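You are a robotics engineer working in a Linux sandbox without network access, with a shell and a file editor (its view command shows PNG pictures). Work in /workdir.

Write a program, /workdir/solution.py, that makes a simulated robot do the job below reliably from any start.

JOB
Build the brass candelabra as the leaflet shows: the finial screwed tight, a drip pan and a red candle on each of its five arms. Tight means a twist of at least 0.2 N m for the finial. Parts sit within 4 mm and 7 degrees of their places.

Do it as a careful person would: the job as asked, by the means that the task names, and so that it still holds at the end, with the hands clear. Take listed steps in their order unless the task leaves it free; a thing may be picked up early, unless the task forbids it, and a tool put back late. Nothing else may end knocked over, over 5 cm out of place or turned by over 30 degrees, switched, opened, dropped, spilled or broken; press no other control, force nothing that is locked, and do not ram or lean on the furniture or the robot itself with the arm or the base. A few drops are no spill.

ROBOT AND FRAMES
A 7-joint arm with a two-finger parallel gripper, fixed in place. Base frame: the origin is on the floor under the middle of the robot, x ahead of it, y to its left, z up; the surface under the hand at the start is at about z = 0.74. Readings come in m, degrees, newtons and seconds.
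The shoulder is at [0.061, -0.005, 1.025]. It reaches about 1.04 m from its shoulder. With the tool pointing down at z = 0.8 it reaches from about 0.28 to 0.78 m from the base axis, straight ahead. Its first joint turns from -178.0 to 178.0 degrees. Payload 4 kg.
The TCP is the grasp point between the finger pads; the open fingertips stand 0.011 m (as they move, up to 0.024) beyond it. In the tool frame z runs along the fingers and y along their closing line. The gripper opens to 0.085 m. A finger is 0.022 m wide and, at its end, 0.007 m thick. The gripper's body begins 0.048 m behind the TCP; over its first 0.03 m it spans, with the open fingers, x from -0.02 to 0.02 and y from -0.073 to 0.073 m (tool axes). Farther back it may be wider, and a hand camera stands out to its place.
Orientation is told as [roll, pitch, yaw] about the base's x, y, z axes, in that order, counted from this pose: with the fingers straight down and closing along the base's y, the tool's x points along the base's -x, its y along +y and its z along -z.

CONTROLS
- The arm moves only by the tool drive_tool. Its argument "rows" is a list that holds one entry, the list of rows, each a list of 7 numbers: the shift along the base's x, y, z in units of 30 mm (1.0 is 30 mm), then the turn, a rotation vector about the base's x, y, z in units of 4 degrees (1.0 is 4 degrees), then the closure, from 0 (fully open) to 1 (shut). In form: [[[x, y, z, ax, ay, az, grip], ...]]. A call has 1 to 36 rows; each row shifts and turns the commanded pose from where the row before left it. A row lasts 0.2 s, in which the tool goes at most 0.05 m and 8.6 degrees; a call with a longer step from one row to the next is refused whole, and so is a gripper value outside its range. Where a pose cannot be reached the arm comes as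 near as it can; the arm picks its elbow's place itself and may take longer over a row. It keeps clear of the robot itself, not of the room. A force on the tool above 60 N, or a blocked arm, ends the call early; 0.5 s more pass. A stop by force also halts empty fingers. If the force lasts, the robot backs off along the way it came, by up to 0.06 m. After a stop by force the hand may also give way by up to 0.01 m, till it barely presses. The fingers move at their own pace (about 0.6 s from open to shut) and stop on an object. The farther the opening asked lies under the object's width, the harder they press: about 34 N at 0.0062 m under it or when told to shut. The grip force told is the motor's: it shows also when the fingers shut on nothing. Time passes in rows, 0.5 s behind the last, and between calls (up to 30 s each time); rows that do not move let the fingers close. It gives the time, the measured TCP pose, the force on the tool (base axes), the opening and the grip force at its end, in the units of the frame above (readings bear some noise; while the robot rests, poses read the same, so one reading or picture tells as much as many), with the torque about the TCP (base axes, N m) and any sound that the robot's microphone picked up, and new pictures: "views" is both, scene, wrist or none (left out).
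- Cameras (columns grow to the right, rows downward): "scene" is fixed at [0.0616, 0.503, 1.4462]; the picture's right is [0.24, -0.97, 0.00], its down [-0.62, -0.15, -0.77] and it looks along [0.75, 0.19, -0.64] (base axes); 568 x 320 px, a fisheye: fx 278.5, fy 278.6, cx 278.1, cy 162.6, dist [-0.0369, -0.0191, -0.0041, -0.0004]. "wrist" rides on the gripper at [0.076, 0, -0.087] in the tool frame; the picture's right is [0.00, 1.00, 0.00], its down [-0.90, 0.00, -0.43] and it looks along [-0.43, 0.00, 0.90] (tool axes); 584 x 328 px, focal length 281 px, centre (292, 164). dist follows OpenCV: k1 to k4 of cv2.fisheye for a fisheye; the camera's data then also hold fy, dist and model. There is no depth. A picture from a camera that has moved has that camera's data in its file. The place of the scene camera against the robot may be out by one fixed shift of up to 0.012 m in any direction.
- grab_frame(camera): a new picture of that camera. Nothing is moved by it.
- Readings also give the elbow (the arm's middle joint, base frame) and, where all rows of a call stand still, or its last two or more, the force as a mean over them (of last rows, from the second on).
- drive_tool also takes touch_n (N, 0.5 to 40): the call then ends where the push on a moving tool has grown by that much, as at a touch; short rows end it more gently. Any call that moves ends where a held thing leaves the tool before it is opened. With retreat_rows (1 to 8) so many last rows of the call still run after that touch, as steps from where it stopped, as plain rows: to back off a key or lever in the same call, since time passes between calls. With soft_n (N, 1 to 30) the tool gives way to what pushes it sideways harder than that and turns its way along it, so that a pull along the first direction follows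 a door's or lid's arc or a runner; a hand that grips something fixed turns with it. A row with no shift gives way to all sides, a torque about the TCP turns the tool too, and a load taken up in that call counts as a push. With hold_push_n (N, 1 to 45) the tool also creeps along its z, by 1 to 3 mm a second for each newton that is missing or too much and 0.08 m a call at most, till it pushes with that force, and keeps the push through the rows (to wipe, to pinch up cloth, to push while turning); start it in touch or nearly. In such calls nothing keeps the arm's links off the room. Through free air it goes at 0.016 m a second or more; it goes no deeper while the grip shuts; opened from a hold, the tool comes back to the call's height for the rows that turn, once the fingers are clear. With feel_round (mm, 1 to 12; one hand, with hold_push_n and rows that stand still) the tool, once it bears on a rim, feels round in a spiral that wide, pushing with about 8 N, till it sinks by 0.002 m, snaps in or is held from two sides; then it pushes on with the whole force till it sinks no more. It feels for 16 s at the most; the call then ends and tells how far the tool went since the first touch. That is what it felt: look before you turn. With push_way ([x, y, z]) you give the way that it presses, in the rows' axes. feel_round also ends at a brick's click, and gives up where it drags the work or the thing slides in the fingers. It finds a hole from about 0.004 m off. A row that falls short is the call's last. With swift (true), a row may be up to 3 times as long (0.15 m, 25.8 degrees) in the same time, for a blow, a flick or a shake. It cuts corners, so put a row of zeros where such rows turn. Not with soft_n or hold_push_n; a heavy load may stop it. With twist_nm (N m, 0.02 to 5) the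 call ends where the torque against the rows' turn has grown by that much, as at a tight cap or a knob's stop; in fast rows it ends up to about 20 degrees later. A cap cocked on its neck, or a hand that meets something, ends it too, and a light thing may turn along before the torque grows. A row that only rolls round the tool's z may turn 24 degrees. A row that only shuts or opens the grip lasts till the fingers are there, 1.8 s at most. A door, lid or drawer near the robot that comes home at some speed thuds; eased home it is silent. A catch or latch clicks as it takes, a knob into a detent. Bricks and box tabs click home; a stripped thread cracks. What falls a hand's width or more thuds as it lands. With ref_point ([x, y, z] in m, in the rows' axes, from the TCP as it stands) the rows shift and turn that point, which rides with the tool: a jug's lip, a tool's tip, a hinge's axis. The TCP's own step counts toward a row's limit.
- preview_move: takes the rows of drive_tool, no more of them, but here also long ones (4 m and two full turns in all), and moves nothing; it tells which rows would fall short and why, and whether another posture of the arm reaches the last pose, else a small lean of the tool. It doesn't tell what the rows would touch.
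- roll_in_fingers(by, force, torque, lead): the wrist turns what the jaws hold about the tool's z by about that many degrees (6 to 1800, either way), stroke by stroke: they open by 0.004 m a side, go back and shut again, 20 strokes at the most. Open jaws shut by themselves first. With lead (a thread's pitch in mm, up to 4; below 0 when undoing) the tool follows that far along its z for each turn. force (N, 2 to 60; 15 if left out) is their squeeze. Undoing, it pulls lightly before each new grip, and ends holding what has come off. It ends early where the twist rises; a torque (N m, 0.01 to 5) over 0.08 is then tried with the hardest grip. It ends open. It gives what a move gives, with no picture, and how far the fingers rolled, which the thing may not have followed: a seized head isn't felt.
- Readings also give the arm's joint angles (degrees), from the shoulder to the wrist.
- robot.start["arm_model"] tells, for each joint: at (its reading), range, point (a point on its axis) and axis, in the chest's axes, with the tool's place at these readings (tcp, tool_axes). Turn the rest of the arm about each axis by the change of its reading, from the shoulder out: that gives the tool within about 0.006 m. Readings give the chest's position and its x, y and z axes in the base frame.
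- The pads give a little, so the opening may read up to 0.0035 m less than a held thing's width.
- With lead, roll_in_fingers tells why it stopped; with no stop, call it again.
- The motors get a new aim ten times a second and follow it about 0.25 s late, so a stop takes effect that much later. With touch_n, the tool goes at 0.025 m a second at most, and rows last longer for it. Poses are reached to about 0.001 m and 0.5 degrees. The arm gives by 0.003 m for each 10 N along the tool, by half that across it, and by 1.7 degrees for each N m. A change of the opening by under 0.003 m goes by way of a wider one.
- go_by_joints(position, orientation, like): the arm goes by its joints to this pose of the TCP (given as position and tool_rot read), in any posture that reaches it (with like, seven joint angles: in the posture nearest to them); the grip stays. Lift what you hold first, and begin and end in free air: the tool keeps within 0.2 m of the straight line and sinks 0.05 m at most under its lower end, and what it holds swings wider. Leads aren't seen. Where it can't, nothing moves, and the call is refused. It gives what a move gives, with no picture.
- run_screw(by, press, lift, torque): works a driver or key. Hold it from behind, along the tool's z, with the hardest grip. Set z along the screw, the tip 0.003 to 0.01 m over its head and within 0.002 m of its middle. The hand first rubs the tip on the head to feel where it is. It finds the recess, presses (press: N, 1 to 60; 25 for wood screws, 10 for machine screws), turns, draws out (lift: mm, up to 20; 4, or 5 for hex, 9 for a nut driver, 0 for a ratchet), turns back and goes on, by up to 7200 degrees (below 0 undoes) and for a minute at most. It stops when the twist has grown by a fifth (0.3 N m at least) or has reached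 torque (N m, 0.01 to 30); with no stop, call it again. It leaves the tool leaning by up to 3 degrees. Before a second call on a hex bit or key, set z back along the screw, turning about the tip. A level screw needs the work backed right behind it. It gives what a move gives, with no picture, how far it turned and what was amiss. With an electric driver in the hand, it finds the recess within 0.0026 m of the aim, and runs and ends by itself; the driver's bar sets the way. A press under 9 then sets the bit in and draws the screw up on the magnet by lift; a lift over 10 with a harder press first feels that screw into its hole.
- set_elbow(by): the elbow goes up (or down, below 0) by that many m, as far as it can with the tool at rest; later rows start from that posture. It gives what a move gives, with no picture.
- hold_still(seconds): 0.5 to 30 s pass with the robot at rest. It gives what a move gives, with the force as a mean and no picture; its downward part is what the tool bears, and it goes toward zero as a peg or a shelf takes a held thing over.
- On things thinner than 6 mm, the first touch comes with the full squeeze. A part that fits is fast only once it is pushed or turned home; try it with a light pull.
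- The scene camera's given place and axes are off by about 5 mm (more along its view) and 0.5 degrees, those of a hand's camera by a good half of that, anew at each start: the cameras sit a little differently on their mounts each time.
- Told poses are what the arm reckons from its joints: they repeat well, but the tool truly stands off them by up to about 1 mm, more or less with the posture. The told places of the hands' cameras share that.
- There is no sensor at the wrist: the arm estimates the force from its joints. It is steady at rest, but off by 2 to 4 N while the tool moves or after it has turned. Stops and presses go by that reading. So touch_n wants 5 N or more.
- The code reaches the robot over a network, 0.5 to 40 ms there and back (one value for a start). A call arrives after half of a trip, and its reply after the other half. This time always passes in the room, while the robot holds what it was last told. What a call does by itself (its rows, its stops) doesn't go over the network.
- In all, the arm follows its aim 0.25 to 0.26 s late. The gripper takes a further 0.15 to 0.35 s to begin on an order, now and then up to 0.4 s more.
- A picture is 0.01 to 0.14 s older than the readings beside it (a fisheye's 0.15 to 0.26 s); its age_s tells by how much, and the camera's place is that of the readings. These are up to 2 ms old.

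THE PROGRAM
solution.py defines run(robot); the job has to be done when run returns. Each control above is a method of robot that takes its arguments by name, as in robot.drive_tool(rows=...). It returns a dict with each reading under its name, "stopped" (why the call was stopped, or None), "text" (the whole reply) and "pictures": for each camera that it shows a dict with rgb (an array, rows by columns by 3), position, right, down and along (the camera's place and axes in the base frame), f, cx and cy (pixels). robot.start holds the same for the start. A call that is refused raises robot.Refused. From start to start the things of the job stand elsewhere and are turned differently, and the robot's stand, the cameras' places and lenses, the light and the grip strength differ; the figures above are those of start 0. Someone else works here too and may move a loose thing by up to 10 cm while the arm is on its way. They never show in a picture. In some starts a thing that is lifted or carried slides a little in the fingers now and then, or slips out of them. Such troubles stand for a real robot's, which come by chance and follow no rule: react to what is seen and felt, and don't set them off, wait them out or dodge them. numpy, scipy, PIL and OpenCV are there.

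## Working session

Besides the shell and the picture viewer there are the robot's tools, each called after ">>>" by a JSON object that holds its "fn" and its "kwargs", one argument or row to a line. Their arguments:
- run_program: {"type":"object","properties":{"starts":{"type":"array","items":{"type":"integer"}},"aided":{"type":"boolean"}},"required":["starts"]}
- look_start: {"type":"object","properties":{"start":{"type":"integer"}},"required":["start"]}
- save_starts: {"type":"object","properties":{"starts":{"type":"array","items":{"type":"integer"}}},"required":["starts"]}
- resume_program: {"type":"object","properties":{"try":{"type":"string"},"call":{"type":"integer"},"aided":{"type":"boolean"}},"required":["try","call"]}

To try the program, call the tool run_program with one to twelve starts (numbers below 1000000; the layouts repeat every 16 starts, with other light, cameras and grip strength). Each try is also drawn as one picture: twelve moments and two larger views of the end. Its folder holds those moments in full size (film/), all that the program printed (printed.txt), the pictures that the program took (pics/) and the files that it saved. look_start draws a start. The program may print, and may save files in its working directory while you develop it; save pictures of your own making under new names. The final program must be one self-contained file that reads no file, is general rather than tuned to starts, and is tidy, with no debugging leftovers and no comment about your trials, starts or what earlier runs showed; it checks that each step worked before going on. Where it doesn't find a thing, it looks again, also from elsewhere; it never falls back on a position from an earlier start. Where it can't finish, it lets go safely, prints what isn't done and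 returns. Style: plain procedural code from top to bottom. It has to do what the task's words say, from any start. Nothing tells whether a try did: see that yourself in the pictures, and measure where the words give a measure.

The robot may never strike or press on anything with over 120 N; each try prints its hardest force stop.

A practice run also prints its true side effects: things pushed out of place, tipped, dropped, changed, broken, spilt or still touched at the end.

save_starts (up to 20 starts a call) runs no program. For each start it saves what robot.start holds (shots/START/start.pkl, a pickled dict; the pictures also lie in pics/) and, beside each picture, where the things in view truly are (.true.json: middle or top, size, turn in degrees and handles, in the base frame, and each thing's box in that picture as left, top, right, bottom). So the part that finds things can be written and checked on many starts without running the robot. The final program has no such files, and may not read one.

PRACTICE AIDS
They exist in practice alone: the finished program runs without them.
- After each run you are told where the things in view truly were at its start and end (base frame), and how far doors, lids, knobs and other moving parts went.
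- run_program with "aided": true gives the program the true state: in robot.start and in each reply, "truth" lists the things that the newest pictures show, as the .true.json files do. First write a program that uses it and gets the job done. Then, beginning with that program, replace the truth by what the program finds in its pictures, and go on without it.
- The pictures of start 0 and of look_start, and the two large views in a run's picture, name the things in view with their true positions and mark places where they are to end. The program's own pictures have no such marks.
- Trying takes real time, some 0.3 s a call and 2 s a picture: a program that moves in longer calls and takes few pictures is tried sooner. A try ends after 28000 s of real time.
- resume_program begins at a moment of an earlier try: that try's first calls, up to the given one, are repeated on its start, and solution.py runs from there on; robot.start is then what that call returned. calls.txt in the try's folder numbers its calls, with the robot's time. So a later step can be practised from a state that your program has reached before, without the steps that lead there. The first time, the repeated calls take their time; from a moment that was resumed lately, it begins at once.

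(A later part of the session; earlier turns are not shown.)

View /workdir/v/m_scene0.png

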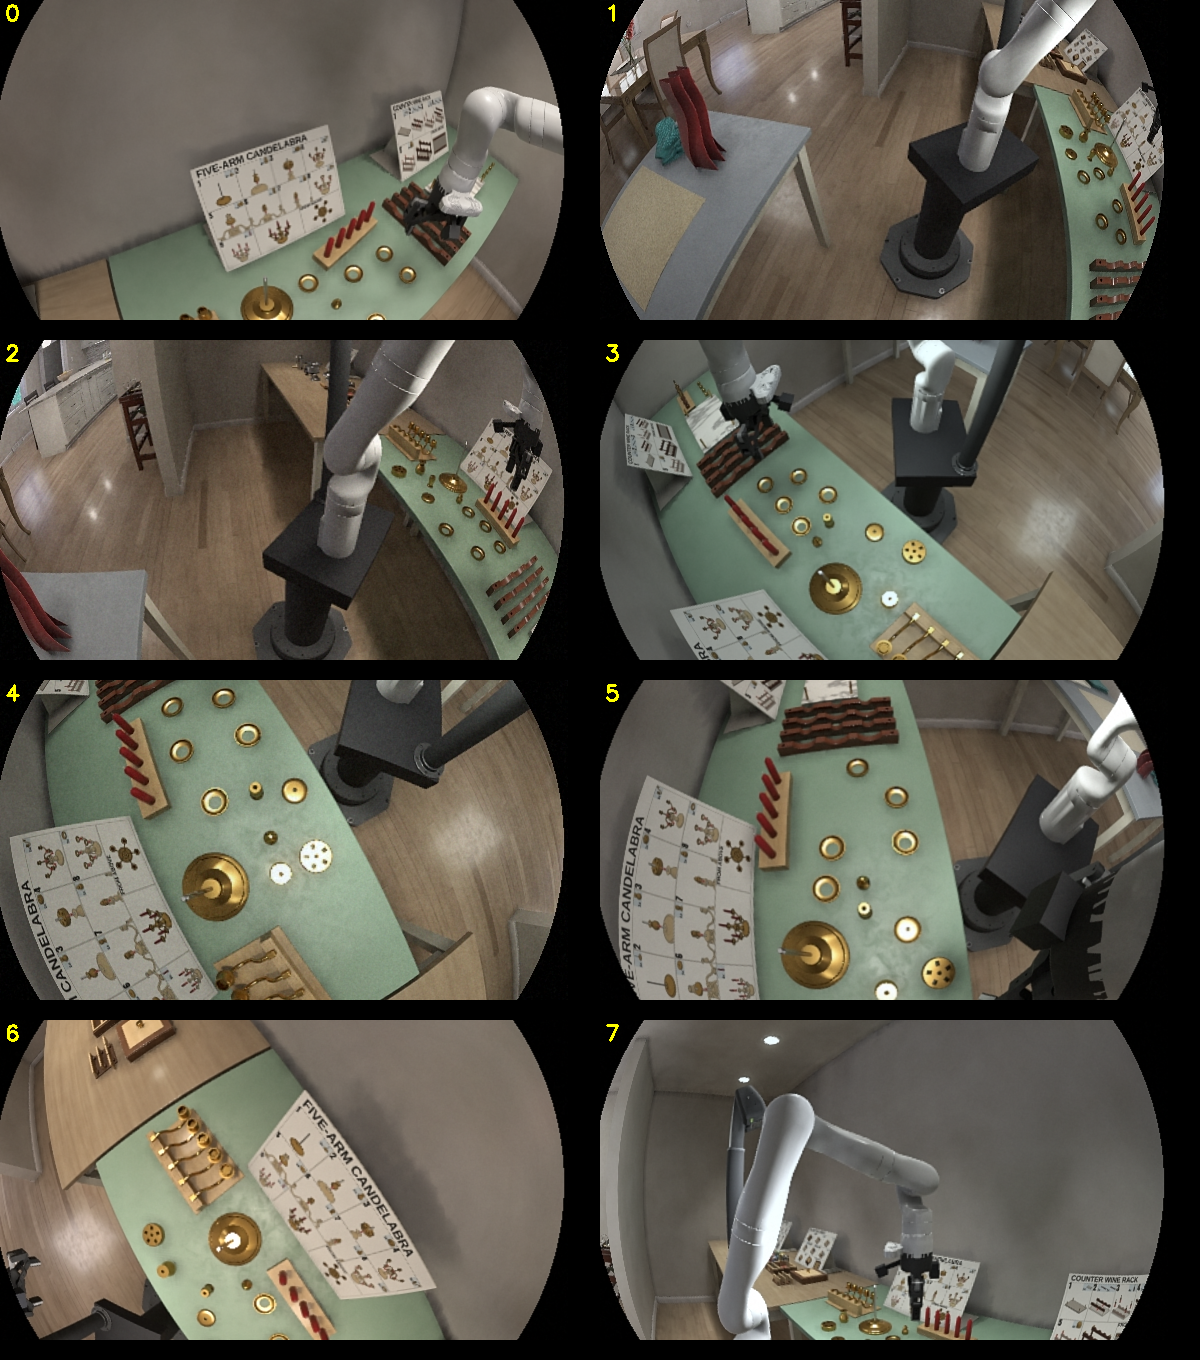

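View /workdir/v/m_wrist0.png

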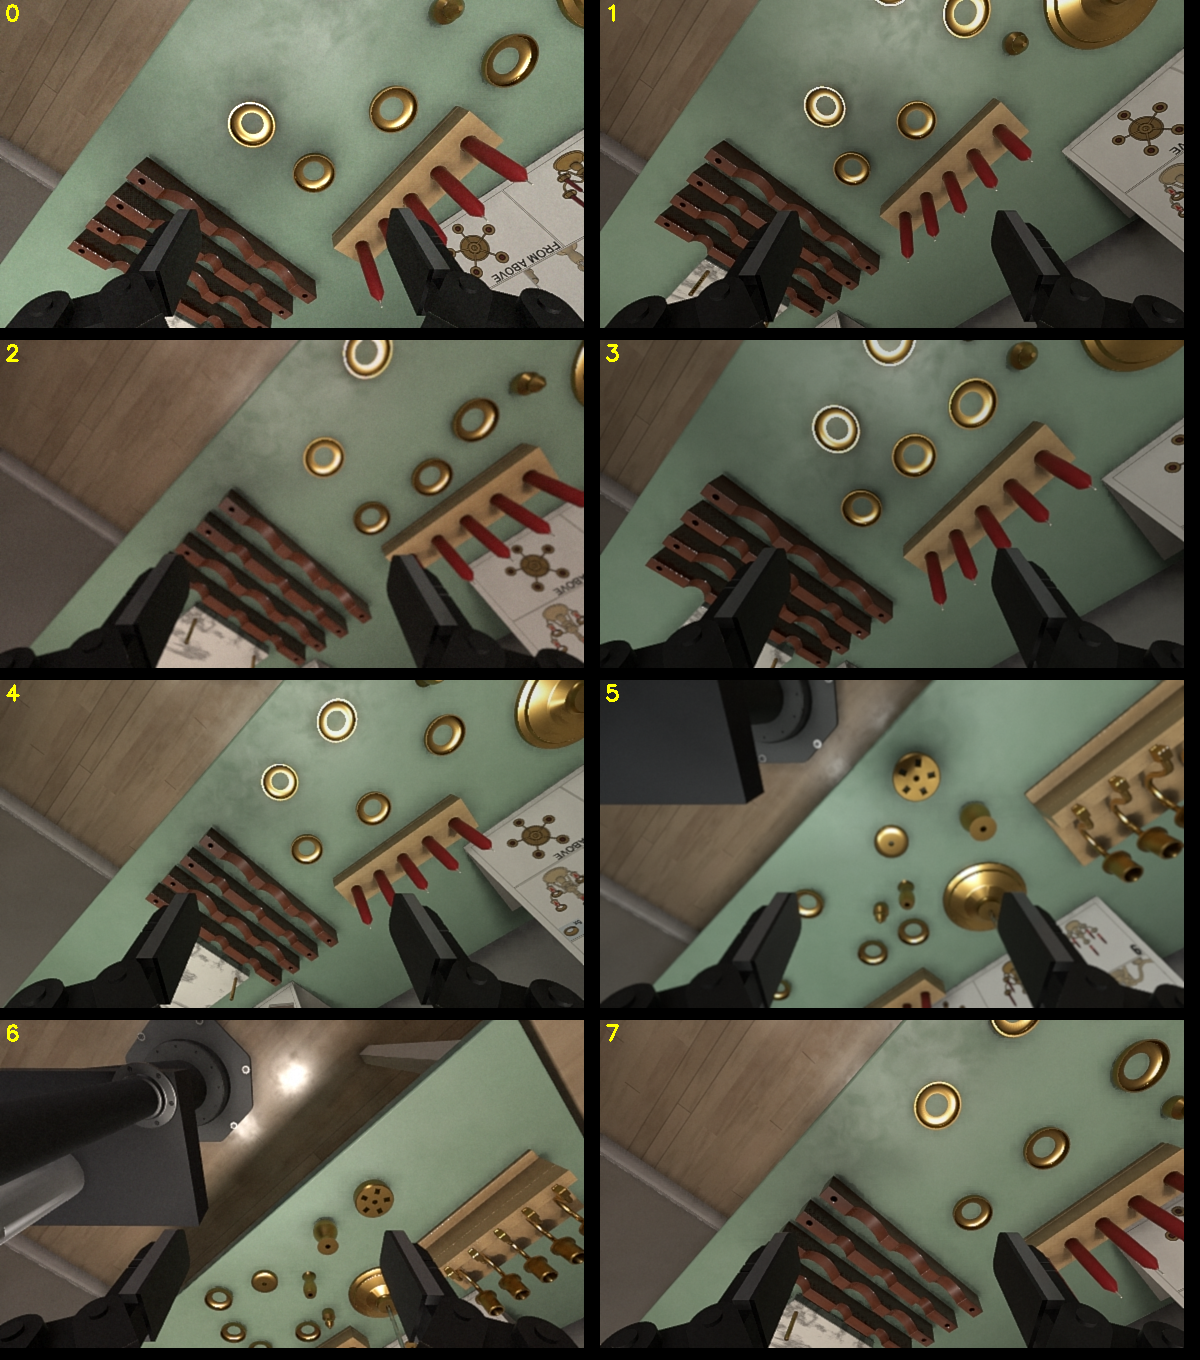

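View /workdir/v/m_scene1.png

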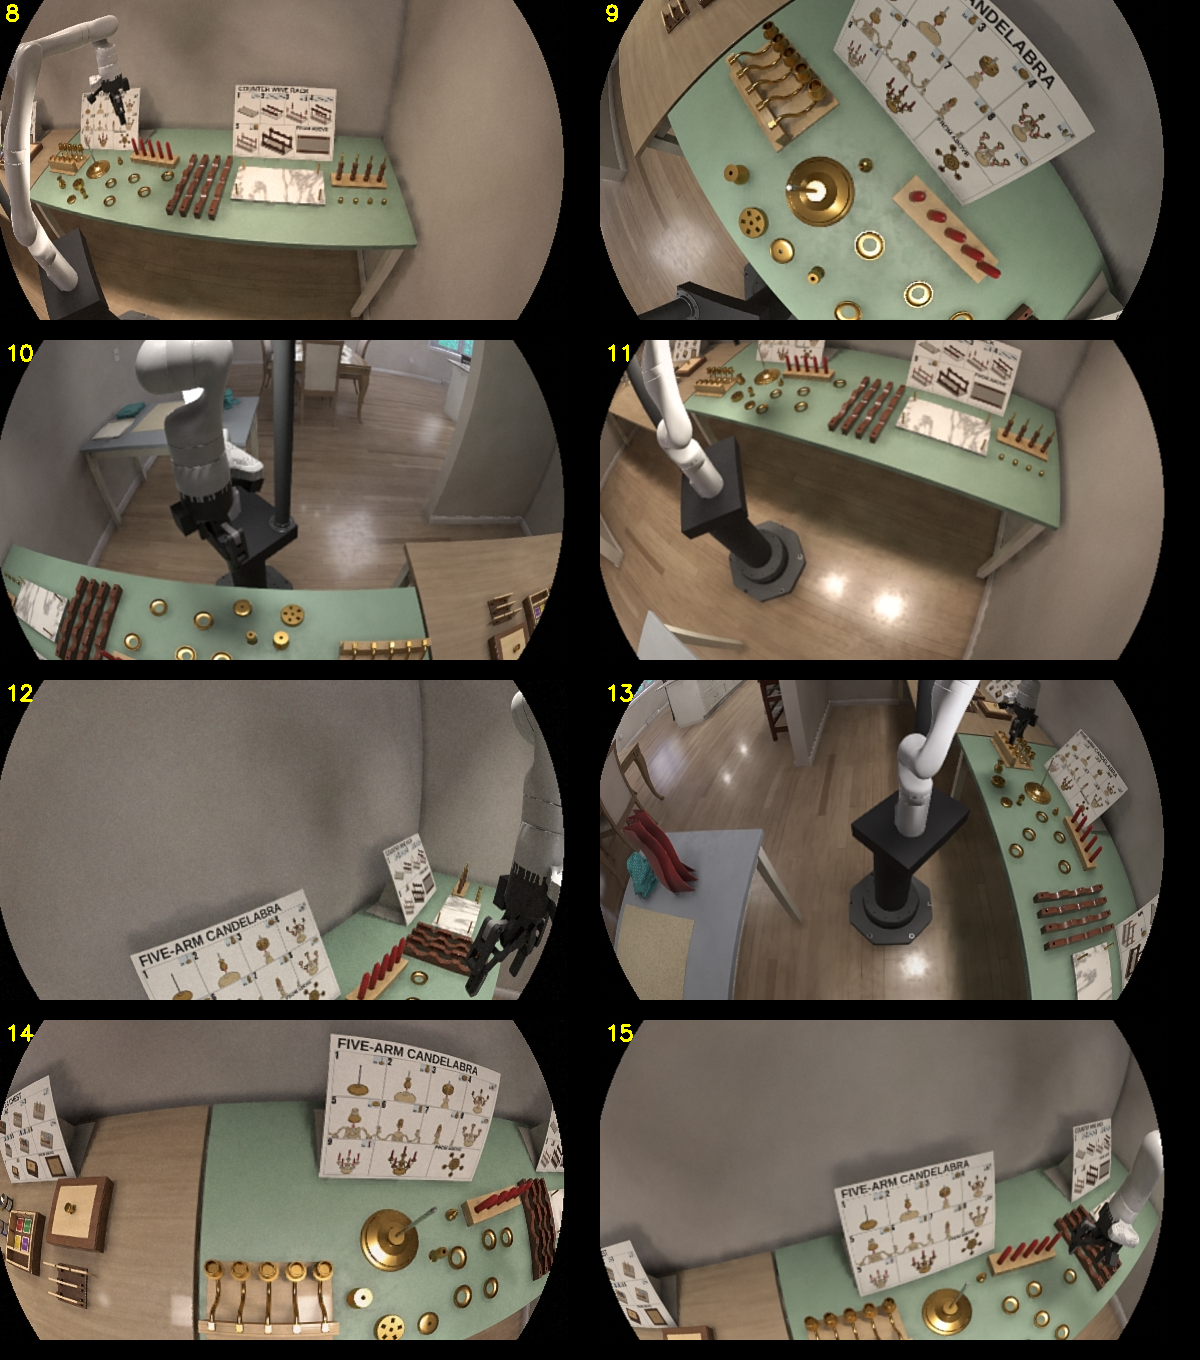

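View /workdir/v/m_wrist1.png

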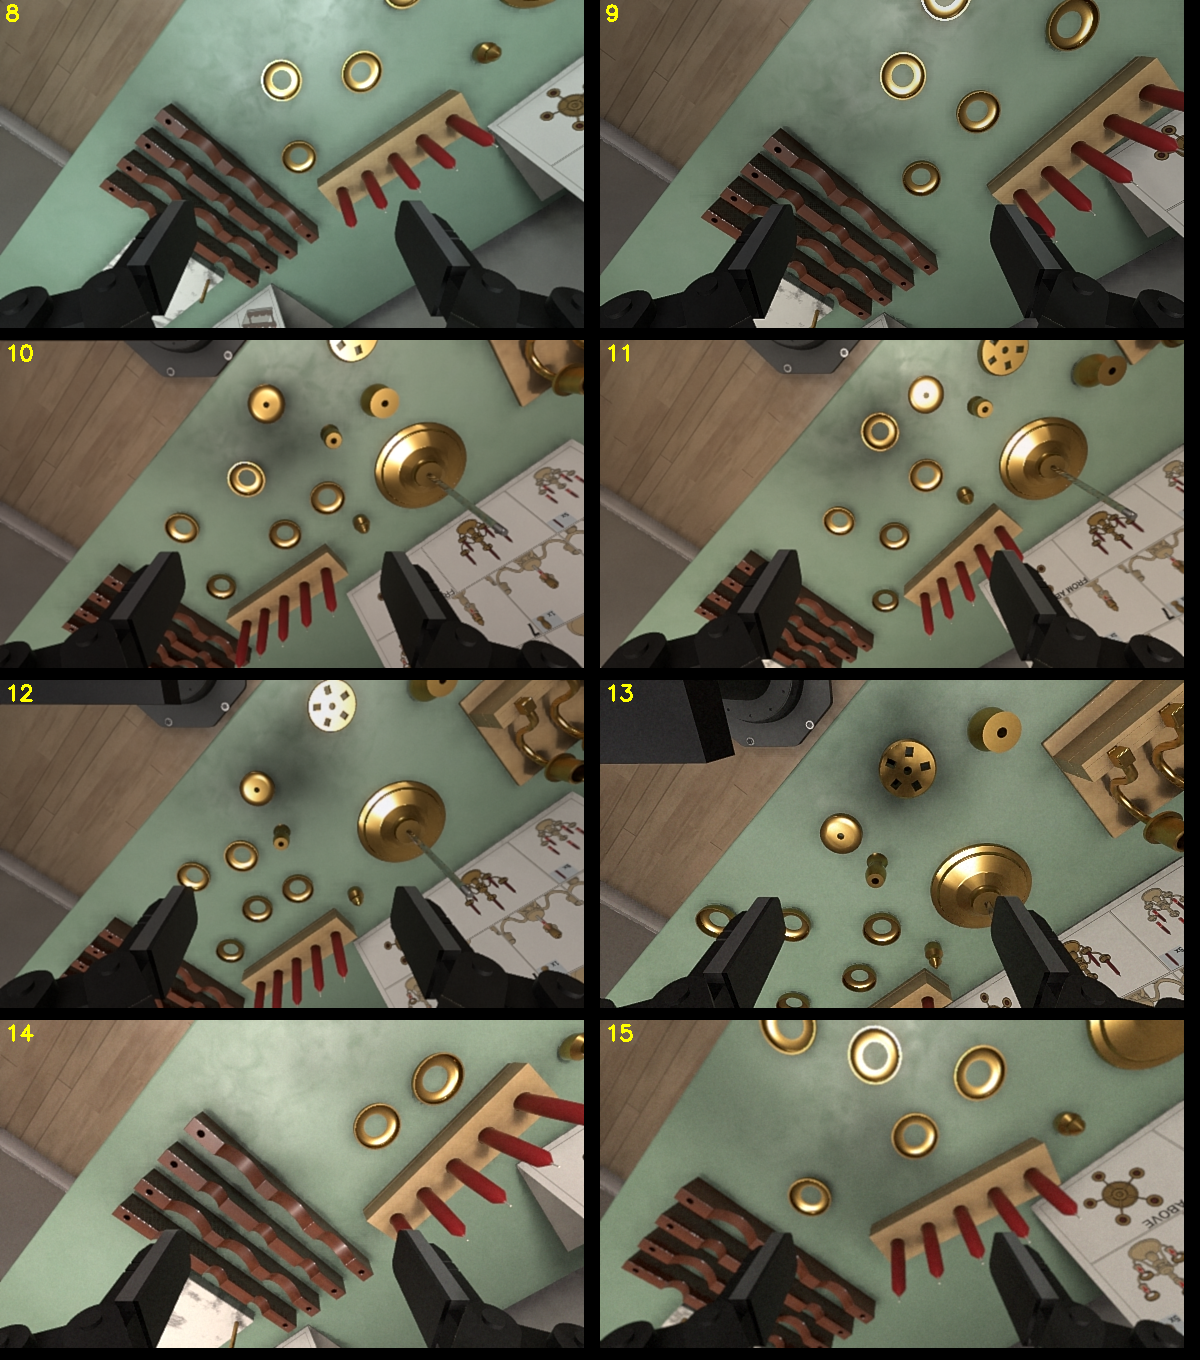

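```bash
cd /workdir; mkdir -p src; cat > src/xlib.py <<'E'
import math, json, pickle
import numpy as np, cv2
from scipy.spatial.transform import Rotation as Rot
R0=np.diag([-1.,1.,-1.])
S={}
def rot_of(rpy): return Rot.from_euler('xyz',rpy,degrees=True).as_matrix()@R0
def tool(yaw,pitch=0.,roll=0.):
    return rot_of([roll,pitch,yaw])
def note(r):
    S['r']=r; S['p']=np.array(r['position']); S['R']=rot_of(r['tool_rot']); return r
def init(robot):
    S['robot']=robot; note(robot.start); S['g']=0.; S['n']=0
def rows_to(p0,Ra,p,R,g,step=0.045,turn=8.0,n=None):
    d=np.array(p)-p0; w=Rot.from_matrix(R@Ra.T).as_rotvec(degrees=True)
    n=n or max(1,int(math.ceil(max(np.linalg.norm(d)/step,np.linalg.norm(w)/turn))))
    return [[*(d/n/0.03),*(w/n/4),g] for _ in range(n)]
def go(p=None,R=None,g=None,step=0.045,turn=8.0,**kw):
    if g is not None: S['g']=g
    rows=rows_to(S['p'],S['R'],S['p'] if p is None else p,S['R'] if R is None else R,S['g'],step,turn)
    while rows:
        r=note(S['robot'].drive_tool(rows=[[[float(v) for v in x] for x in rows[:36]]],**kw)); rows=rows[36:]
        if r['stopped']: break
    return r
def show(tag=''):
    r=S['r']; print(tag,'t',r['time_s'],'p',r['position'],'rot',r['tool_rot'],'F',r['force'],'T',r['ft_torque'],'w',r['grip_width'],'gf',r['grip_force'],'q',r['joint angles'],'stop',r['stopped'])
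def pic(name,cam='wrist'):
    r=S['robot'].grab_frame(camera=cam); p=r['pictures'][cam]
    pickle.dump(dict(pic=p,p=S['p'],R=S['R'],truth=r.get('truth'),w=S['r']['grip_width']),open(name+'.pkl','wb'))
    cv2.imwrite(name+'.png',p['rgb'][:,:,::-1]); return r
CAM=np.array([0.076,0,-0.087]); ALONG=np.array([-0.43,0,0.903])
def cam_at(c,yaw,elev):
    """TCP pose that puts the camera at c, looking along heading yaw and elev degrees below level"""
    R=tool(yaw,-(64.5-elev)); return np.array(c)-R@CAM,R
def look_at(t,yaw,elev,dist):
    a=np.array([math.cos(math.radians(yaw))*math.cos(math.radians(elev)),math.sin(math.radians(yaw))*math.cos(math.radians(elev)),-math.sin(math.radians(elev))])
    return cam_at(np.array(t)-dist*a,yaw,elev)
E
cat > src/x1.py <<'E'
def run(robot):
    init(robot)
    print(robot.start.keys())
    go([0.3,0.35,1.08],tool(45)); show()
    r=pic('a0'); print(r.keys()); print(r['text'])
    for i,(c,e) in enumerate([([0.28,0.44,1.15],35),([0.36,0.5,1.1],35),([0.40,0.56,1.06],35)]):
        go(*cam_at(c,45,e)); show(); pic(f'b{i}')
    go([0.3,0.35,1.08],tool(45)); show()
    go([0.15,0.6,1.05],tool(45)); show(); pic('c0')
    go([0.12,0.70,0.95],tool(45)); show(); r=pic('c1')
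    for t in r.get('truth',[]): print(t)
E
cat src/xlib.py src/x1.py > solution.py
```

```text
(no output)
```

>>> {"fn": "run_program", "kwargs": {
  "starts": [0],
  "aided": true
}}

```text
start 0: the program ran to its end; ended at 12 s after 13 calls; force stops 0; side effects: none; picture: runs/003_start0/film.png
truly, at the start (base frame, m): candelabra foot middle [0.303, 0.576, 0.837], turned -55.0 degrees; thick baluster middle [0.188, 0.428, 0.767], turned -45.0 degrees; five socket hub middle [0.134, 0.475, 0.751], turned -66.0 degrees; hub cover middle [0.232, 0.335, 0.745], turned -24.0 degrees; slim baluster middle [0.275, 0.446, 0.762], turned -39.0 degrees; candelabra arm middle [0.054, 0.802, 0.791], turned 46.0 degrees; drip pan middle [0.401, 0.487, 0.745], turned -68.0 degrees; dinner candle middle [0.489, 0.453, 0.803], turned -36.0 degrees; candelabra arm middle [0.088, 0.769, 0.791], turned 46.0 degrees; drip pan middle [0.455, 0.367, 0.745], turned -60.0 degrees; dinner candle middle [0.528, 0.426, 0.803], turned -36.0 degrees; candelabra arm middle [0.122, 0.737, 0.791], turned 46.0 degrees; drip pan middle [0.539, 0.275, 0.745], turned -63.0 degrees; dinner candle middle [0.566, 0.398, 0.803], turned -36.0 degrees; candelabra arm middle [0.155, 0.704, 0.791], turned 46.0 degrees; drip pan middle [0.31, 0.288, 0.745], turned -46.0 degrees
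truly, at the end (base frame, m): candelabra foot middle [0.303, 0.576, 0.837], turned -55.0 degrees; thick baluster middle [0.188, 0.428, 0.767], turned -45.0 degrees; slim baluster middle [0.275, 0.446, 0.762], turned -39.0 degrees; candelabra arm middle [0.054, 0.802, 0.791], turned 46.0 degrees; drip pan middle [0.401, 0.487, 0.745], turned -68.0 degrees; dinner candle middle [0.489, 0.453, 0.803], turned -36.0 degrees; candelabra arm middle [0.088, 0.769, 0.791], turned 46.0 degrees; drip pan middle [0.455, 0.367, 0.745], turned -60.0 degrees; dinner candle middle [0.528, 0.426, 0.803], turned -36.0 degrees; candelabra arm middle [0.122, 0.737, 0.791], turned 46.0 degrees; drip pan middle [0.539, 0.275, 0.745], turned -63.0 degrees; dinner candle middle [0.566, 0.398, 0.803], turned -36.0 degrees; candelabra arm middle [0.155, 0.704, 0.791], turned 46.0 degrees; drip pan middle [0.31, 0.288, 0.745], turned -46.0 degrees; dinner candle middle [0.604, 0.371, 0.803], turned -36.0 degrees; candelabra arm middle [0.189, 0.672, 0.791], turned 46.0 degrees
-38.1, 38.0, 27.8, 99.4, 132.0] stop None
 t 12.0 p [0.1203, 0.6982, 0.949] rot [0.7, -0.3, 44.8] F [2.0, -1.5, -0.6] T [0.16, 0.17, 0.19] w 0.0851 gf 0.0 q [84.7, 71.6, -32.6, 1.1, 32.1, 106.8, 139.4] stop None
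{'name': 'candelabra foot', 'centre': [0.303, 0.576, 0.837], 'size': [0.136, 0.136, 0.194], 'yaw': -55.0, 'tilt': 0, 'foot_top_z': [0.74, 0.934]}
{'name': 'thick baluster', 'centre': [0.188, 0.428, 0.767], 'size': [0.042, 0.042, 0.055], 'yaw': -45.0, 'tilt': 0, 'foot_top_z': [0.74, 0.795]}
{'name': 'five socket hub', 'centre': [0.134, 0.475, 0.751], 'size': [0.062, 0.062, 0.022], 'yaw': -66.0, 'tilt': 0, 'foot_top_z': [0.74, 0.762]}
{'name': 'hub cover', 'centre': [0.232, 0.335, 0.745], 'size': [0.052, 0.052, 0.011], 'yaw': -24.0, 'tilt': 0, 'foot_top_z': [0.74, 0.751]}
{'name': 'slim baluster', 'centre': [0.275, 0.446, 0.762], 'size': [0.028, 0.028, 0.045], 'yaw': -39.0, 'tilt': 0, 'foot_top_z': [0.74, 0.785]}
{'name': 'candelabra arm', 'centre': [0.054, 0.802, 0.791], 'size': [0.127, 0.036, 0.077], 'yaw': 46.0, 'tilt': 4, 'foot_top_z': [0.748, 0.833]}
{'name': 'drip pan', 'centre': [0.401, 0.487, 0.745], 'size': [0.056, 0.053, 0.011], 'yaw': -68.0, 'tilt': 0, 'foot_top_z': [0.74, 0.751]}
{'name': 'dinner candle', 'centre': [0.489, 0.453, 0.803], 'size': [0.019, 0.019, 0.11], 'yaw': -36.0, 'tilt': 0, 'foot_top_z': [0.748, 0.858]}
{'name': 'candelabra arm', 'centre': [0.088, 0.769, 0.791], 'size': [0.127, 0.036, 0.077], 'yaw': 46.0, 'tilt': 4, 'foot_top_z': [0.748, 0.833]}
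{'name': 'drip pan', 'centre': [0.455, 0.367, 0.745], 'size': [0.056, 0.053, 0.011], 'yaw': -60.0, 'tilt': 0, 'foot_top_z': [0.74, 0.751]}
{'name': 'dinner candle', 'centre': [0.528, 0.426, 0.803], 'size': [0.019, 0.019, 0.11], 'yaw': -36.0, 'tilt': 0, 'foot_top_z': [0.748, 0.858]}
{'name': 'candelabra arm', 'centre': [0.122, 0.737, 0.791], 'size': [0.127, 0.036, 0.077], 'yaw': 46.0, 'tilt': 4, 'foot_top_z': [0.749, 0.833]}
{'name': 'drip pan', 'centre': [0.539, 0.275, 0.745], 'size': [0.056, 0.053, 0.011], 'yaw': -63.0, 'tilt': 0, 'foot_top_z': [0.74, 0.751]}
{'name': 'dinner candle', 'centre': [0.566, 0.398, 0.803], 'size': [0.019, 0.019, 0.11], 'yaw': -36.0, 'tilt': 0, 'foot_top_z': [0.748, 0.858]}
{'name': 'candelabra arm', 'centre': [0.155, 0.704, 0.791], 'size': [0.127, 0.036, 0.077], 'yaw': 46.0, 'tilt': 4, 'foot_top_z': [0.749, 0.833]}
{'name': 'drip pan', 'centre': [0.31, 0.288, 0.745], 'size': [0.056, 0.053, 0.011], 'yaw': -46.0, 'tilt': 0, 'foot_top_z': [0.74, 0.751]}
```

```bash
cd /workdir; ls -R runs/003_start0 | head -60; cut -c1-400 runs/003_start0/printed.txt | head -40; cat runs/003_start0/calls.txt | cut -c1-200
cat > mont.py <<'E'
import sys, cv2, numpy as np
# mont.py out cols scale files...
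out,cols,sc=sys.argv[1],int(sys.argv[2]),float(sys.argv[3]); ims=[]
for f in sys.argv[4:]:
    im=cv2.imread(f); im=cv2.resize(im,None,fx=sc,fy=sc,interpolation=cv2.INTER_CUBIC if sc>1 else cv2.INTER_AREA)
    cv2.putText(im,f.split('/')[-1][:-4],(4,16),0,0.5,(0,255,255),1); ims.append(im)
h=max(i.shape[0] for i in ims); w=max(i.shape[1] for i in ims)
ims=[cv2.copyMakeBorder(i,0,h-i.shape[0],0,w-i.shape[1],0) for i in ims]
while len(ims)%cols: ims.append(np.zeros((h,w,3),np.uint8))
cv2.imwrite(out,np.vstack([np.hstack(ims[i:i+cols]) for i in range(0,len(ims),cols)]))
E
D=$(dirname $(find runs/003_start0 -name b0.png)); python3 mont.py v/t.png 2 1.5 $D/{a0,b0,b1,b2,c0,c1}.png
```

```text
runs/003_start0:
a0.pkl
a0.png
b0.pkl
b0.png
b1.pkl
b1.png
b2.pkl
b2.png
c0.pkl
c0.png
c1.pkl
c1.png
calls.txt
film
film.png
pics
printed.txt
solution.py

runs/003_start0/film:
00_0s.png
01_0s.png
02_6s.png
03_6s.png
04_6s.png
05_6s.png
06_12s.png
07_12s.png
08_12s.png
09_12s.png
10_12s.png
11_12s.png

runs/003_start0/pics:
000_scene.json
000_scene.png
000_wrist.json
000_wrist.png
002_wrist.json
002_wrist.png
004_wrist.json
004_wrist.png
006_wrist.json
006_wrist.png
009_wrist.json
009_wrist.png
012_wrist.json
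012_wrist.png
015_wrist.json
015_wrist.png
dict_keys(['stopped', 'text', 'time_s', 'position', 'tool_rot', 'force', 'ft_torque', 'grip_width', 'grip_force', 'joint angles', 'elbow', 'chest position', 'chest axes', 'truth', 'pictures', 'arm_model'])
 t 1.8 p [0.2996, 0.35, 1.0806] rot [0.1, 0.0, 45.1] F [1.7, -0.9, 0.5] T [0.04, 0.14, -0.09] w 0.0851 gf 0.1 q [26.2, 20.3, -42.7, 80.8, 13.6, 84.1, 156.6] stop None
dict_keys(['stopped', 'text', 'taken', 'truth', 'pictures'])
taken
 t 3.1 p [0.3573, 0.5171, 1.1107] rot [0.0, -29.0, 44.8] F [1.5, -2.0, -1.2] T [0.13, 0.06, 0.22] w 0.0851 gf 0.0 q [40.4, 24.1, -38.7, 76.5, 32.6, 60.7, 141.3] stop None
 t 4.4 p [0.4377, 0.577, 1.0613] rot [0.0, -29.8, 44.8] F [0.4, -1.1, -1.1] T [0.04, -0.17, 0.11] w 0.0851 gf 0.0 q [42.5, 37.4, -35.6, 64.7, 37.5, 58.5, 144.9] stop None
 t 6.1 p [0.4769, 0.6369, 1.023] rot [0.0, -29.9, 45.3] F [0.6, -1.7, -0.9] T [0.24, 0.03, 0.09] w 0.0851 gf 0.0 q [47.2, 48.9, -33.8, 49.5, 39.7, 60.9, 148.9] stop None
 t 8.3 p [0.2999, 0.3494, 1.0805] rot [-0.2, 0.0, 45.0] F [1.6, 0.8, -1.2] T [-0.17, 0.34, 0.02] w 0.0851 gf 0.0 q [25.2, 20.7, -44.4, 80.8, 14.6, 84.3, 155.8] stop None
 t 10.3 p [0.1501, 0.6, 1.0488] rot [-0.2, 0.3, 44.9] F [2.0, -2.6, -0.5] T [0.32, 0.33, 0.08] w 0.0851 gf 0.0 q [70.2, 48.6, -38.1, 38.0, 27.8, 99.4, 132.0] stop None
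 t 12.0 p [0.1203, 0.6982, 0.949] rot [0.7, -0.3, 44.8] F [2.0, -1.5, -0.6] T [0.16, 0.17, 0.19] w 0.0851 gf 0.0 q [84.7, 71.6, -32.6, 1.1, 32.1, 106.8, 139.4] stop None
{'name': 'candelabra foot', 'centre': [0.303, 0.576, 0.837], 'size': [0.136, 0.136, 0.194], 'yaw': -55.0, 'tilt': 0, 'foot_top_z': [0.74, 0.934]}
{'name': 'thick baluster', 'centre': [0.188, 0.428, 0.767], 'size': [0.042, 0.042, 0.055], 'yaw': -45.0, 'tilt': 0, 'foot_top_z': [0.74, 0.795]}
{'name': 'five socket hub', 'centre': [0.134, 0.475, 0.751], 'size': [0.062, 0.062, 0.022], 'yaw': -66.0, 'tilt': 0, 'foot_top_z': [0.74, 0.762]}
{'name': 'hub cover', 'centre': [0.232, 0.335, 0.745], 'size': [0.052, 0.052, 0.011], 'yaw': -24.0, 'tilt': 0, 'foot_top_z': [0.74, 0.751]}
{'name': 'slim baluster', 'centre': [0.275, 0.446, 0.762], 'size': [0.028, 0.028, 0.045], 'yaw': -39.0, 'tilt': 0, 'foot_top_z': [0.74, 0.785]}
{'name': 'candelabra arm', 'centre': [0.054, 0.802, 0.791], 'size': [0.127, 0.036, 0.077], 'yaw': 46.0, 'tilt': 4, 'foot_top_z': [0.748, 0.833]}
{'name': 'drip pan', 'centre': [0.401, 0.487, 0.745], 'size': [0.056, 0.053, 0.011], 'yaw': -68.0, 'tilt': 0, 'foot_top_z': [0.74, 0.751]}
{'name': 'dinner candle', 'centre': [0.489, 0.453, 0.803], 'size': [0.019, 0.019, 0.11], 'yaw': -36.0, 'tilt': 0, 'foot_top_z': [0.748, 0.858]}
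{'name': 'candelabra arm', 'centre': [0.088, 0.769, 0.791], 'size': [0.127, 0.036, 0.077], 'yaw': 46.0, 'tilt': 4, 'foot_top_z': [0.748, 0.833]}
{'name': 'drip pan', 'centre': [0.455, 0.367, 0.745], 'size': [0.056, 0.053, 0.011], 'yaw': -60.0, 'tilt': 0, 'foot_top_z': [0.74, 0.751]}
{'name': 'dinner candle', 'centre': [0.528, 0.426, 0.803], 'size': [0.019, 0.019, 0.11], 'yaw': -36.0, 'tilt': 0, 'foot_top_z': [0.748, 0.858]}
{'name': 'candelabra arm', 'centre': [0.122, 0.737, 0.791], 'size': [0.127, 0.036, 0.077], 'yaw': 46.0, 'tilt': 4, 'foot_top_z': [0.749, 0.833]}
{'name': 'drip pan', 'centre': [0.539, 0.275, 0.745], 'size': [0.056, 0.053, 0.011], 'yaw': -63.0, 'tilt': 0, 'foot_top_z': [0.74, 0.751]}
{'name': 'dinner candle', 'centre': [0.566, 0.398, 0.803], 'size': [0.019, 0.019, 0.11], 'yaw': -36.0, 'tilt': 0, 'foot_top_z': [0.748, 0.858]}
{'name': 'candelabra arm', 'centre': [0.155, 0.704, 0.791], 'size': [0.127, 0.036, 0.077], 'yaw': 46.0, 'tilt': 4, 'foot_top_z': [0.749, 0.833]}
{'name': 'drip pan', 'centre': [0.31, 0.288, 0.745], 'size': [0.056, 0.053, 0.011], 'yaw': -46.0, 'tilt': 0, 'foot_top_z': [0.74, 0.751]}
1 1.8 s drive_tool
2 1.8 s grab_frame
3 3.1 s drive_tool
4 3.1 s grab_frame
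5 4.4 s drive_tool
6 4.4 s grab_frame
7 6.1 s drive_tool
8 6.1 s grab_frame
9 8.3 s drive_tool
10 10.3 s drive_tool
11 10.3 s grab_frame
12 12.0 s drive_tool
13 12.0 s grab_frame
```

View /workdir/v/t.png

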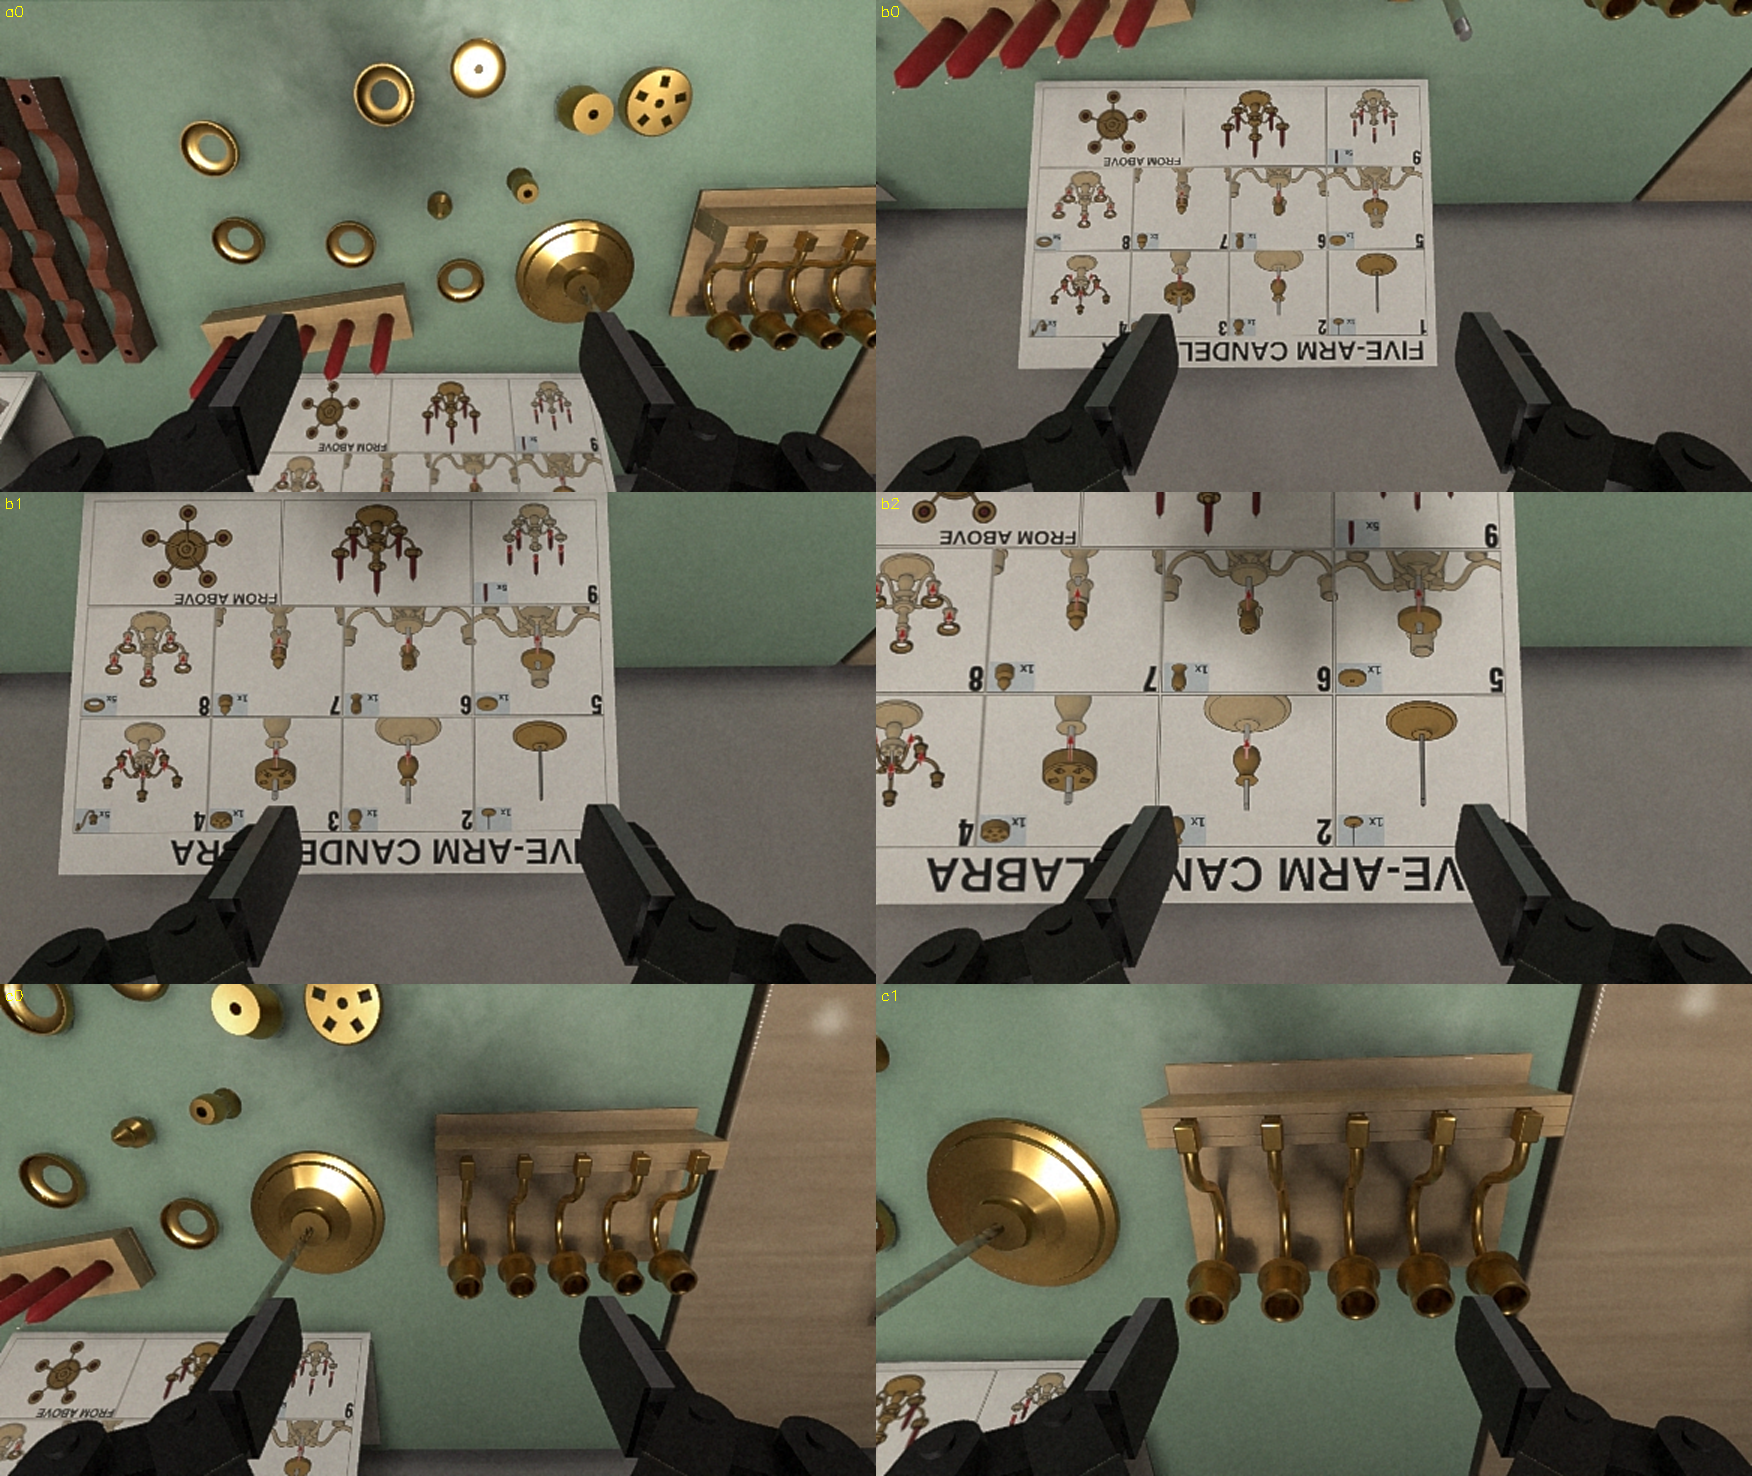

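```bash
cd /workdir; cat > src/x2.py <<'E'
def run(robot):
    init(robot)
    go([0.3,0.35,1.08],tool(45))
    def v(name,t,yaw,el,d):
        p,R=look_at(t,yaw,el,d)
        hi=max(S['p'][2],p[2],1.02)
        go([*S['p'][:2],hi]); go([*p[:2],hi],R); go(p,R); show(name); pic(name)
    v('thick',[0.188,0.428,0.767],90,35,0.2)
    v('hub',[0.134,0.475,0.751],90,70,0.17)
    v('hub2',[0.134,0.475,0.751],90,35,0.19)
    v('cover',[0.232,0.335,0.745],45,45,0.17)
    v('slim',[0.275,0.446,0.762],45,35,0.2)
    v('pan',[0.455,0.367,0.745],45,45,0.17)
    v('candle',[0.528,0.426,0.803],45,25,0.24)
    v('arms',[0.12,0.73,0.79],45,30,0.25)
    v('arms2',[0.189,0.672,0.79],100,35,0.22)
    v('arms3',[0.189,0.672,0.79],135,40,0.25)
    v('foot',[0.303,0.576,0.84],60,20,0.28)
    v('rod',[0.303,0.576,0.92],60,25,0.17)
E
cat src/xlib.py src/x2.py > solution.py
```

```text
(no output)
```

>>> {"fn": "run_program", "kwargs": {
  "starts": [0]
}}

```text
start 0: the program ran to its end; ended at 65 s after 49 calls; force stops 0; side effects: none; picture: runs/004_start0/film.png
truly, at the start (base frame, m): candelabra foot middle [0.303, 0.576, 0.837], turned -55.0 degrees; thick baluster middle [0.188, 0.428, 0.767], turned -45.0 degrees; five socket hub middle [0.134, 0.475, 0.751], turned -66.0 degrees; hub cover middle [0.232, 0.335, 0.745], turned -24.0 degrees; slim baluster middle [0.275, 0.446, 0.762], turned -39.0 degrees; candelabra arm middle [0.054, 0.802, 0.791], turned 46.0 degrees; drip pan middle [0.401, 0.487, 0.745], turned -68.0 degrees; dinner candle middle [0.489, 0.453, 0.803], turned -36.0 degrees; candelabra arm middle [0.088, 0.769, 0.791], turned 46.0 degrees; drip pan middle [0.455, 0.367, 0.745], turned -60.0 degrees; dinner candle middle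 [0.528, 0.426, 0.803], turned -36.0 degrees; candelabra arm middle [0.122, 0.737, 0.791], turned 46.0 degrees; drip pan middle [0.539, 0.275, 0.745], turned -63.0 degrees; dinner candle middle [0.566, 0.398, 0.803], turned -36.0 degrees; candelabra arm middle [0.155, 0.704, 0.791], turned 46.0 degrees; drip pan middle [0.31, 0.288, 0.745], turned -46.0 degrees
truly, at the end (base frame, m): candelabra foot middle [0.303, 0.576, 0.837], turned -55.0 degrees; thick baluster middle [0.188, 0.428, 0.767], turned -45.0 degrees; five socket hub middle [0.134, 0.475, 0.751], turned -66.0 degrees; hub cover middle [0.232, 0.335, 0.745], turned -24.0 degrees; slim baluster middle [0.275, 0.446, 0.762], turned -39.0 degrees; candelabra arm middle [0.054, 0.802, 0.791], turned 46.0 degrees; dinner candle middle [0.489, 0.453, 0.803], turned -36.0 degrees; candelabra arm middle [0.088, 0.769, 0.791], turned 46.0 degrees; dinner candle middle [0.528, 0.426, 0.803], turned -36.0 degrees; candelabra arm middle [0.122, 0.737, 0.791], turned 46.0 degrees; drip pan middle [0.539, 0.275, 0.745], turned -63.0 degrees; dinner candle middle [0.566, 0.398, 0.803], turned -36.0 degrees; candelabra arm middle [0.155, 0.704, 0.791], turned 46.0 degrees; drip pan middle [0.31, 0.288, 0.745], turned -46.0 degrees; dinner candle middle [0.604, 0.371, 0.803], turned -36.0 degrees; candelabra arm middle [0.189, 0.672, 0.791], turned 46.0 degrees
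thick t 8.1 p [0.1886, 0.3733, 0.8434] rot [0.2, -29.3, 90.1] F [3.3, -2.0, -0.8] T [0.11, 0.44, 0.49] w 0.0851 gf 0.0 q [17.2, 37.4, -58.8, 138.4, 115.3, 19.7, 95.8] stop None
hub t 15.4 p [0.1329, 0.4836, 0.8182] rot [-0.3, 5.4, 89.9] F [0.5, -2.2, -0.9] T [0.32, -0.04, 0.15] w 0.0851 gf 0.0 q [51.1, 58.3, -59.8, 88.1, 50.9, 70.5, 148.5] stop None
hub2 t 21.9 p [0.1336, 0.4286, 0.8216] rot [0.4, -29.6, 89.9] F [1.5, -3.0, -0.5] T [0.31, 0.19, 0.45] w 0.0851 gf 0.1 q [37.0, 41.8, -53.0, 134.5, 120.7, 27.5, 79.8] stop None
cover t 28.5 p [0.2177, 0.3215, 0.8079] rot [-0.2, -19.3, 44.7] F [1.3, 0.6, -1.3] T [-0.06, 0.14, 0.16] w 0.0851 gf 0.0 q [38.5, 34.0, -44.1, 138.1, 94.9, 32.4, 60.6] stop None
slim t 32.7 p [0.2365, 0.4067, 0.8381] rot [0.1, -29.5, 45.0] F [1.0, 0.8, -0.2] T [-0.24, 0.29, 0.23] w 0.0851 gf 0.0 q [40.7, 38.2, -50.5, 130.2, 99.0, 44.2, 57.4] stop None
pan t 37.8 p [0.4409, 0.3537, 0.8086] rot [-0.2, -19.6, 45.1] F [2.5, -0.5, -0.4] T [-0.01, 0.33, 0.16] w 0.0851 gf 0.1 q [8.8, 49.3, -52.7, 110.2, 76.5, 37.5, 117.3] stop None
candle t 42.8 p [0.4549, 0.3522, 0.8862] rot [-0.1, -39.6, 44.9] F [1.8, -0.3, 0.3] T [-0.09, 0.25, 0.3] w 0.0851 gf 0.1 q [-1.4, 42.4, -60.3, 124.5, 115.4, 34.1, 81.1] stop None
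arms t 48.3 p [0.0452, 0.6567, 0.8864] rot [0.1, -34.5, 45.3] F [2.5, -1.1, -0.6] T [0.09, 0.29, 0.38] w 0.0851 gf 0.1 q [78.6, 55.9, -52.0, 80.1, 82.3, 71.2, 74.7] stop None
arms2 t 53.0 p [0.2017, 0.602, 0.8776] rot [-0.2, -29.4, 99.8] F [1.9, -0.9, -0.1] T [-0.09, 0.25, 0.33] w 0.0851 gf 0.0 q [31.0, 71.6, -87.2, 94.6, 85.7, 59.7, 151.1] stop None
arms3 t 56.4 p [0.219, 0.6058, 1.018] rot [-0.5, -27.6, 112.3] F [1.6, -2.0, 0.0] T [0.15, 0.24, 0.31] w 0.0851 gf 0.0 q [39.6, 80.3, -125.2, 75.0, 92.1, 98.9, 175.4] stop None
foot t 60.2 p [0.2285, 0.4476, 0.9269] rot [-0.4, -44.5, 60.1] F [2.9, -0.5, 0.4] T [-0.2, 0.44, 0.39] w 0.0851 gf 0.1 q [27.1, 70.9, -102.3, 134.3, 111.3, 95.6, 77.8] stop None
rod t 64.9 p [0.2826, 0.5417, 0.9726] rot [-0.2, -39.5, 60.2] F [2.8, -0.9, -0.3] T [-0.01, 0.22, 0.52] w 0.0851 gf 0.1 q [27.1, 71.6, -104.9, 107.9, 106.4, 89.0, 103.7] stop None
```

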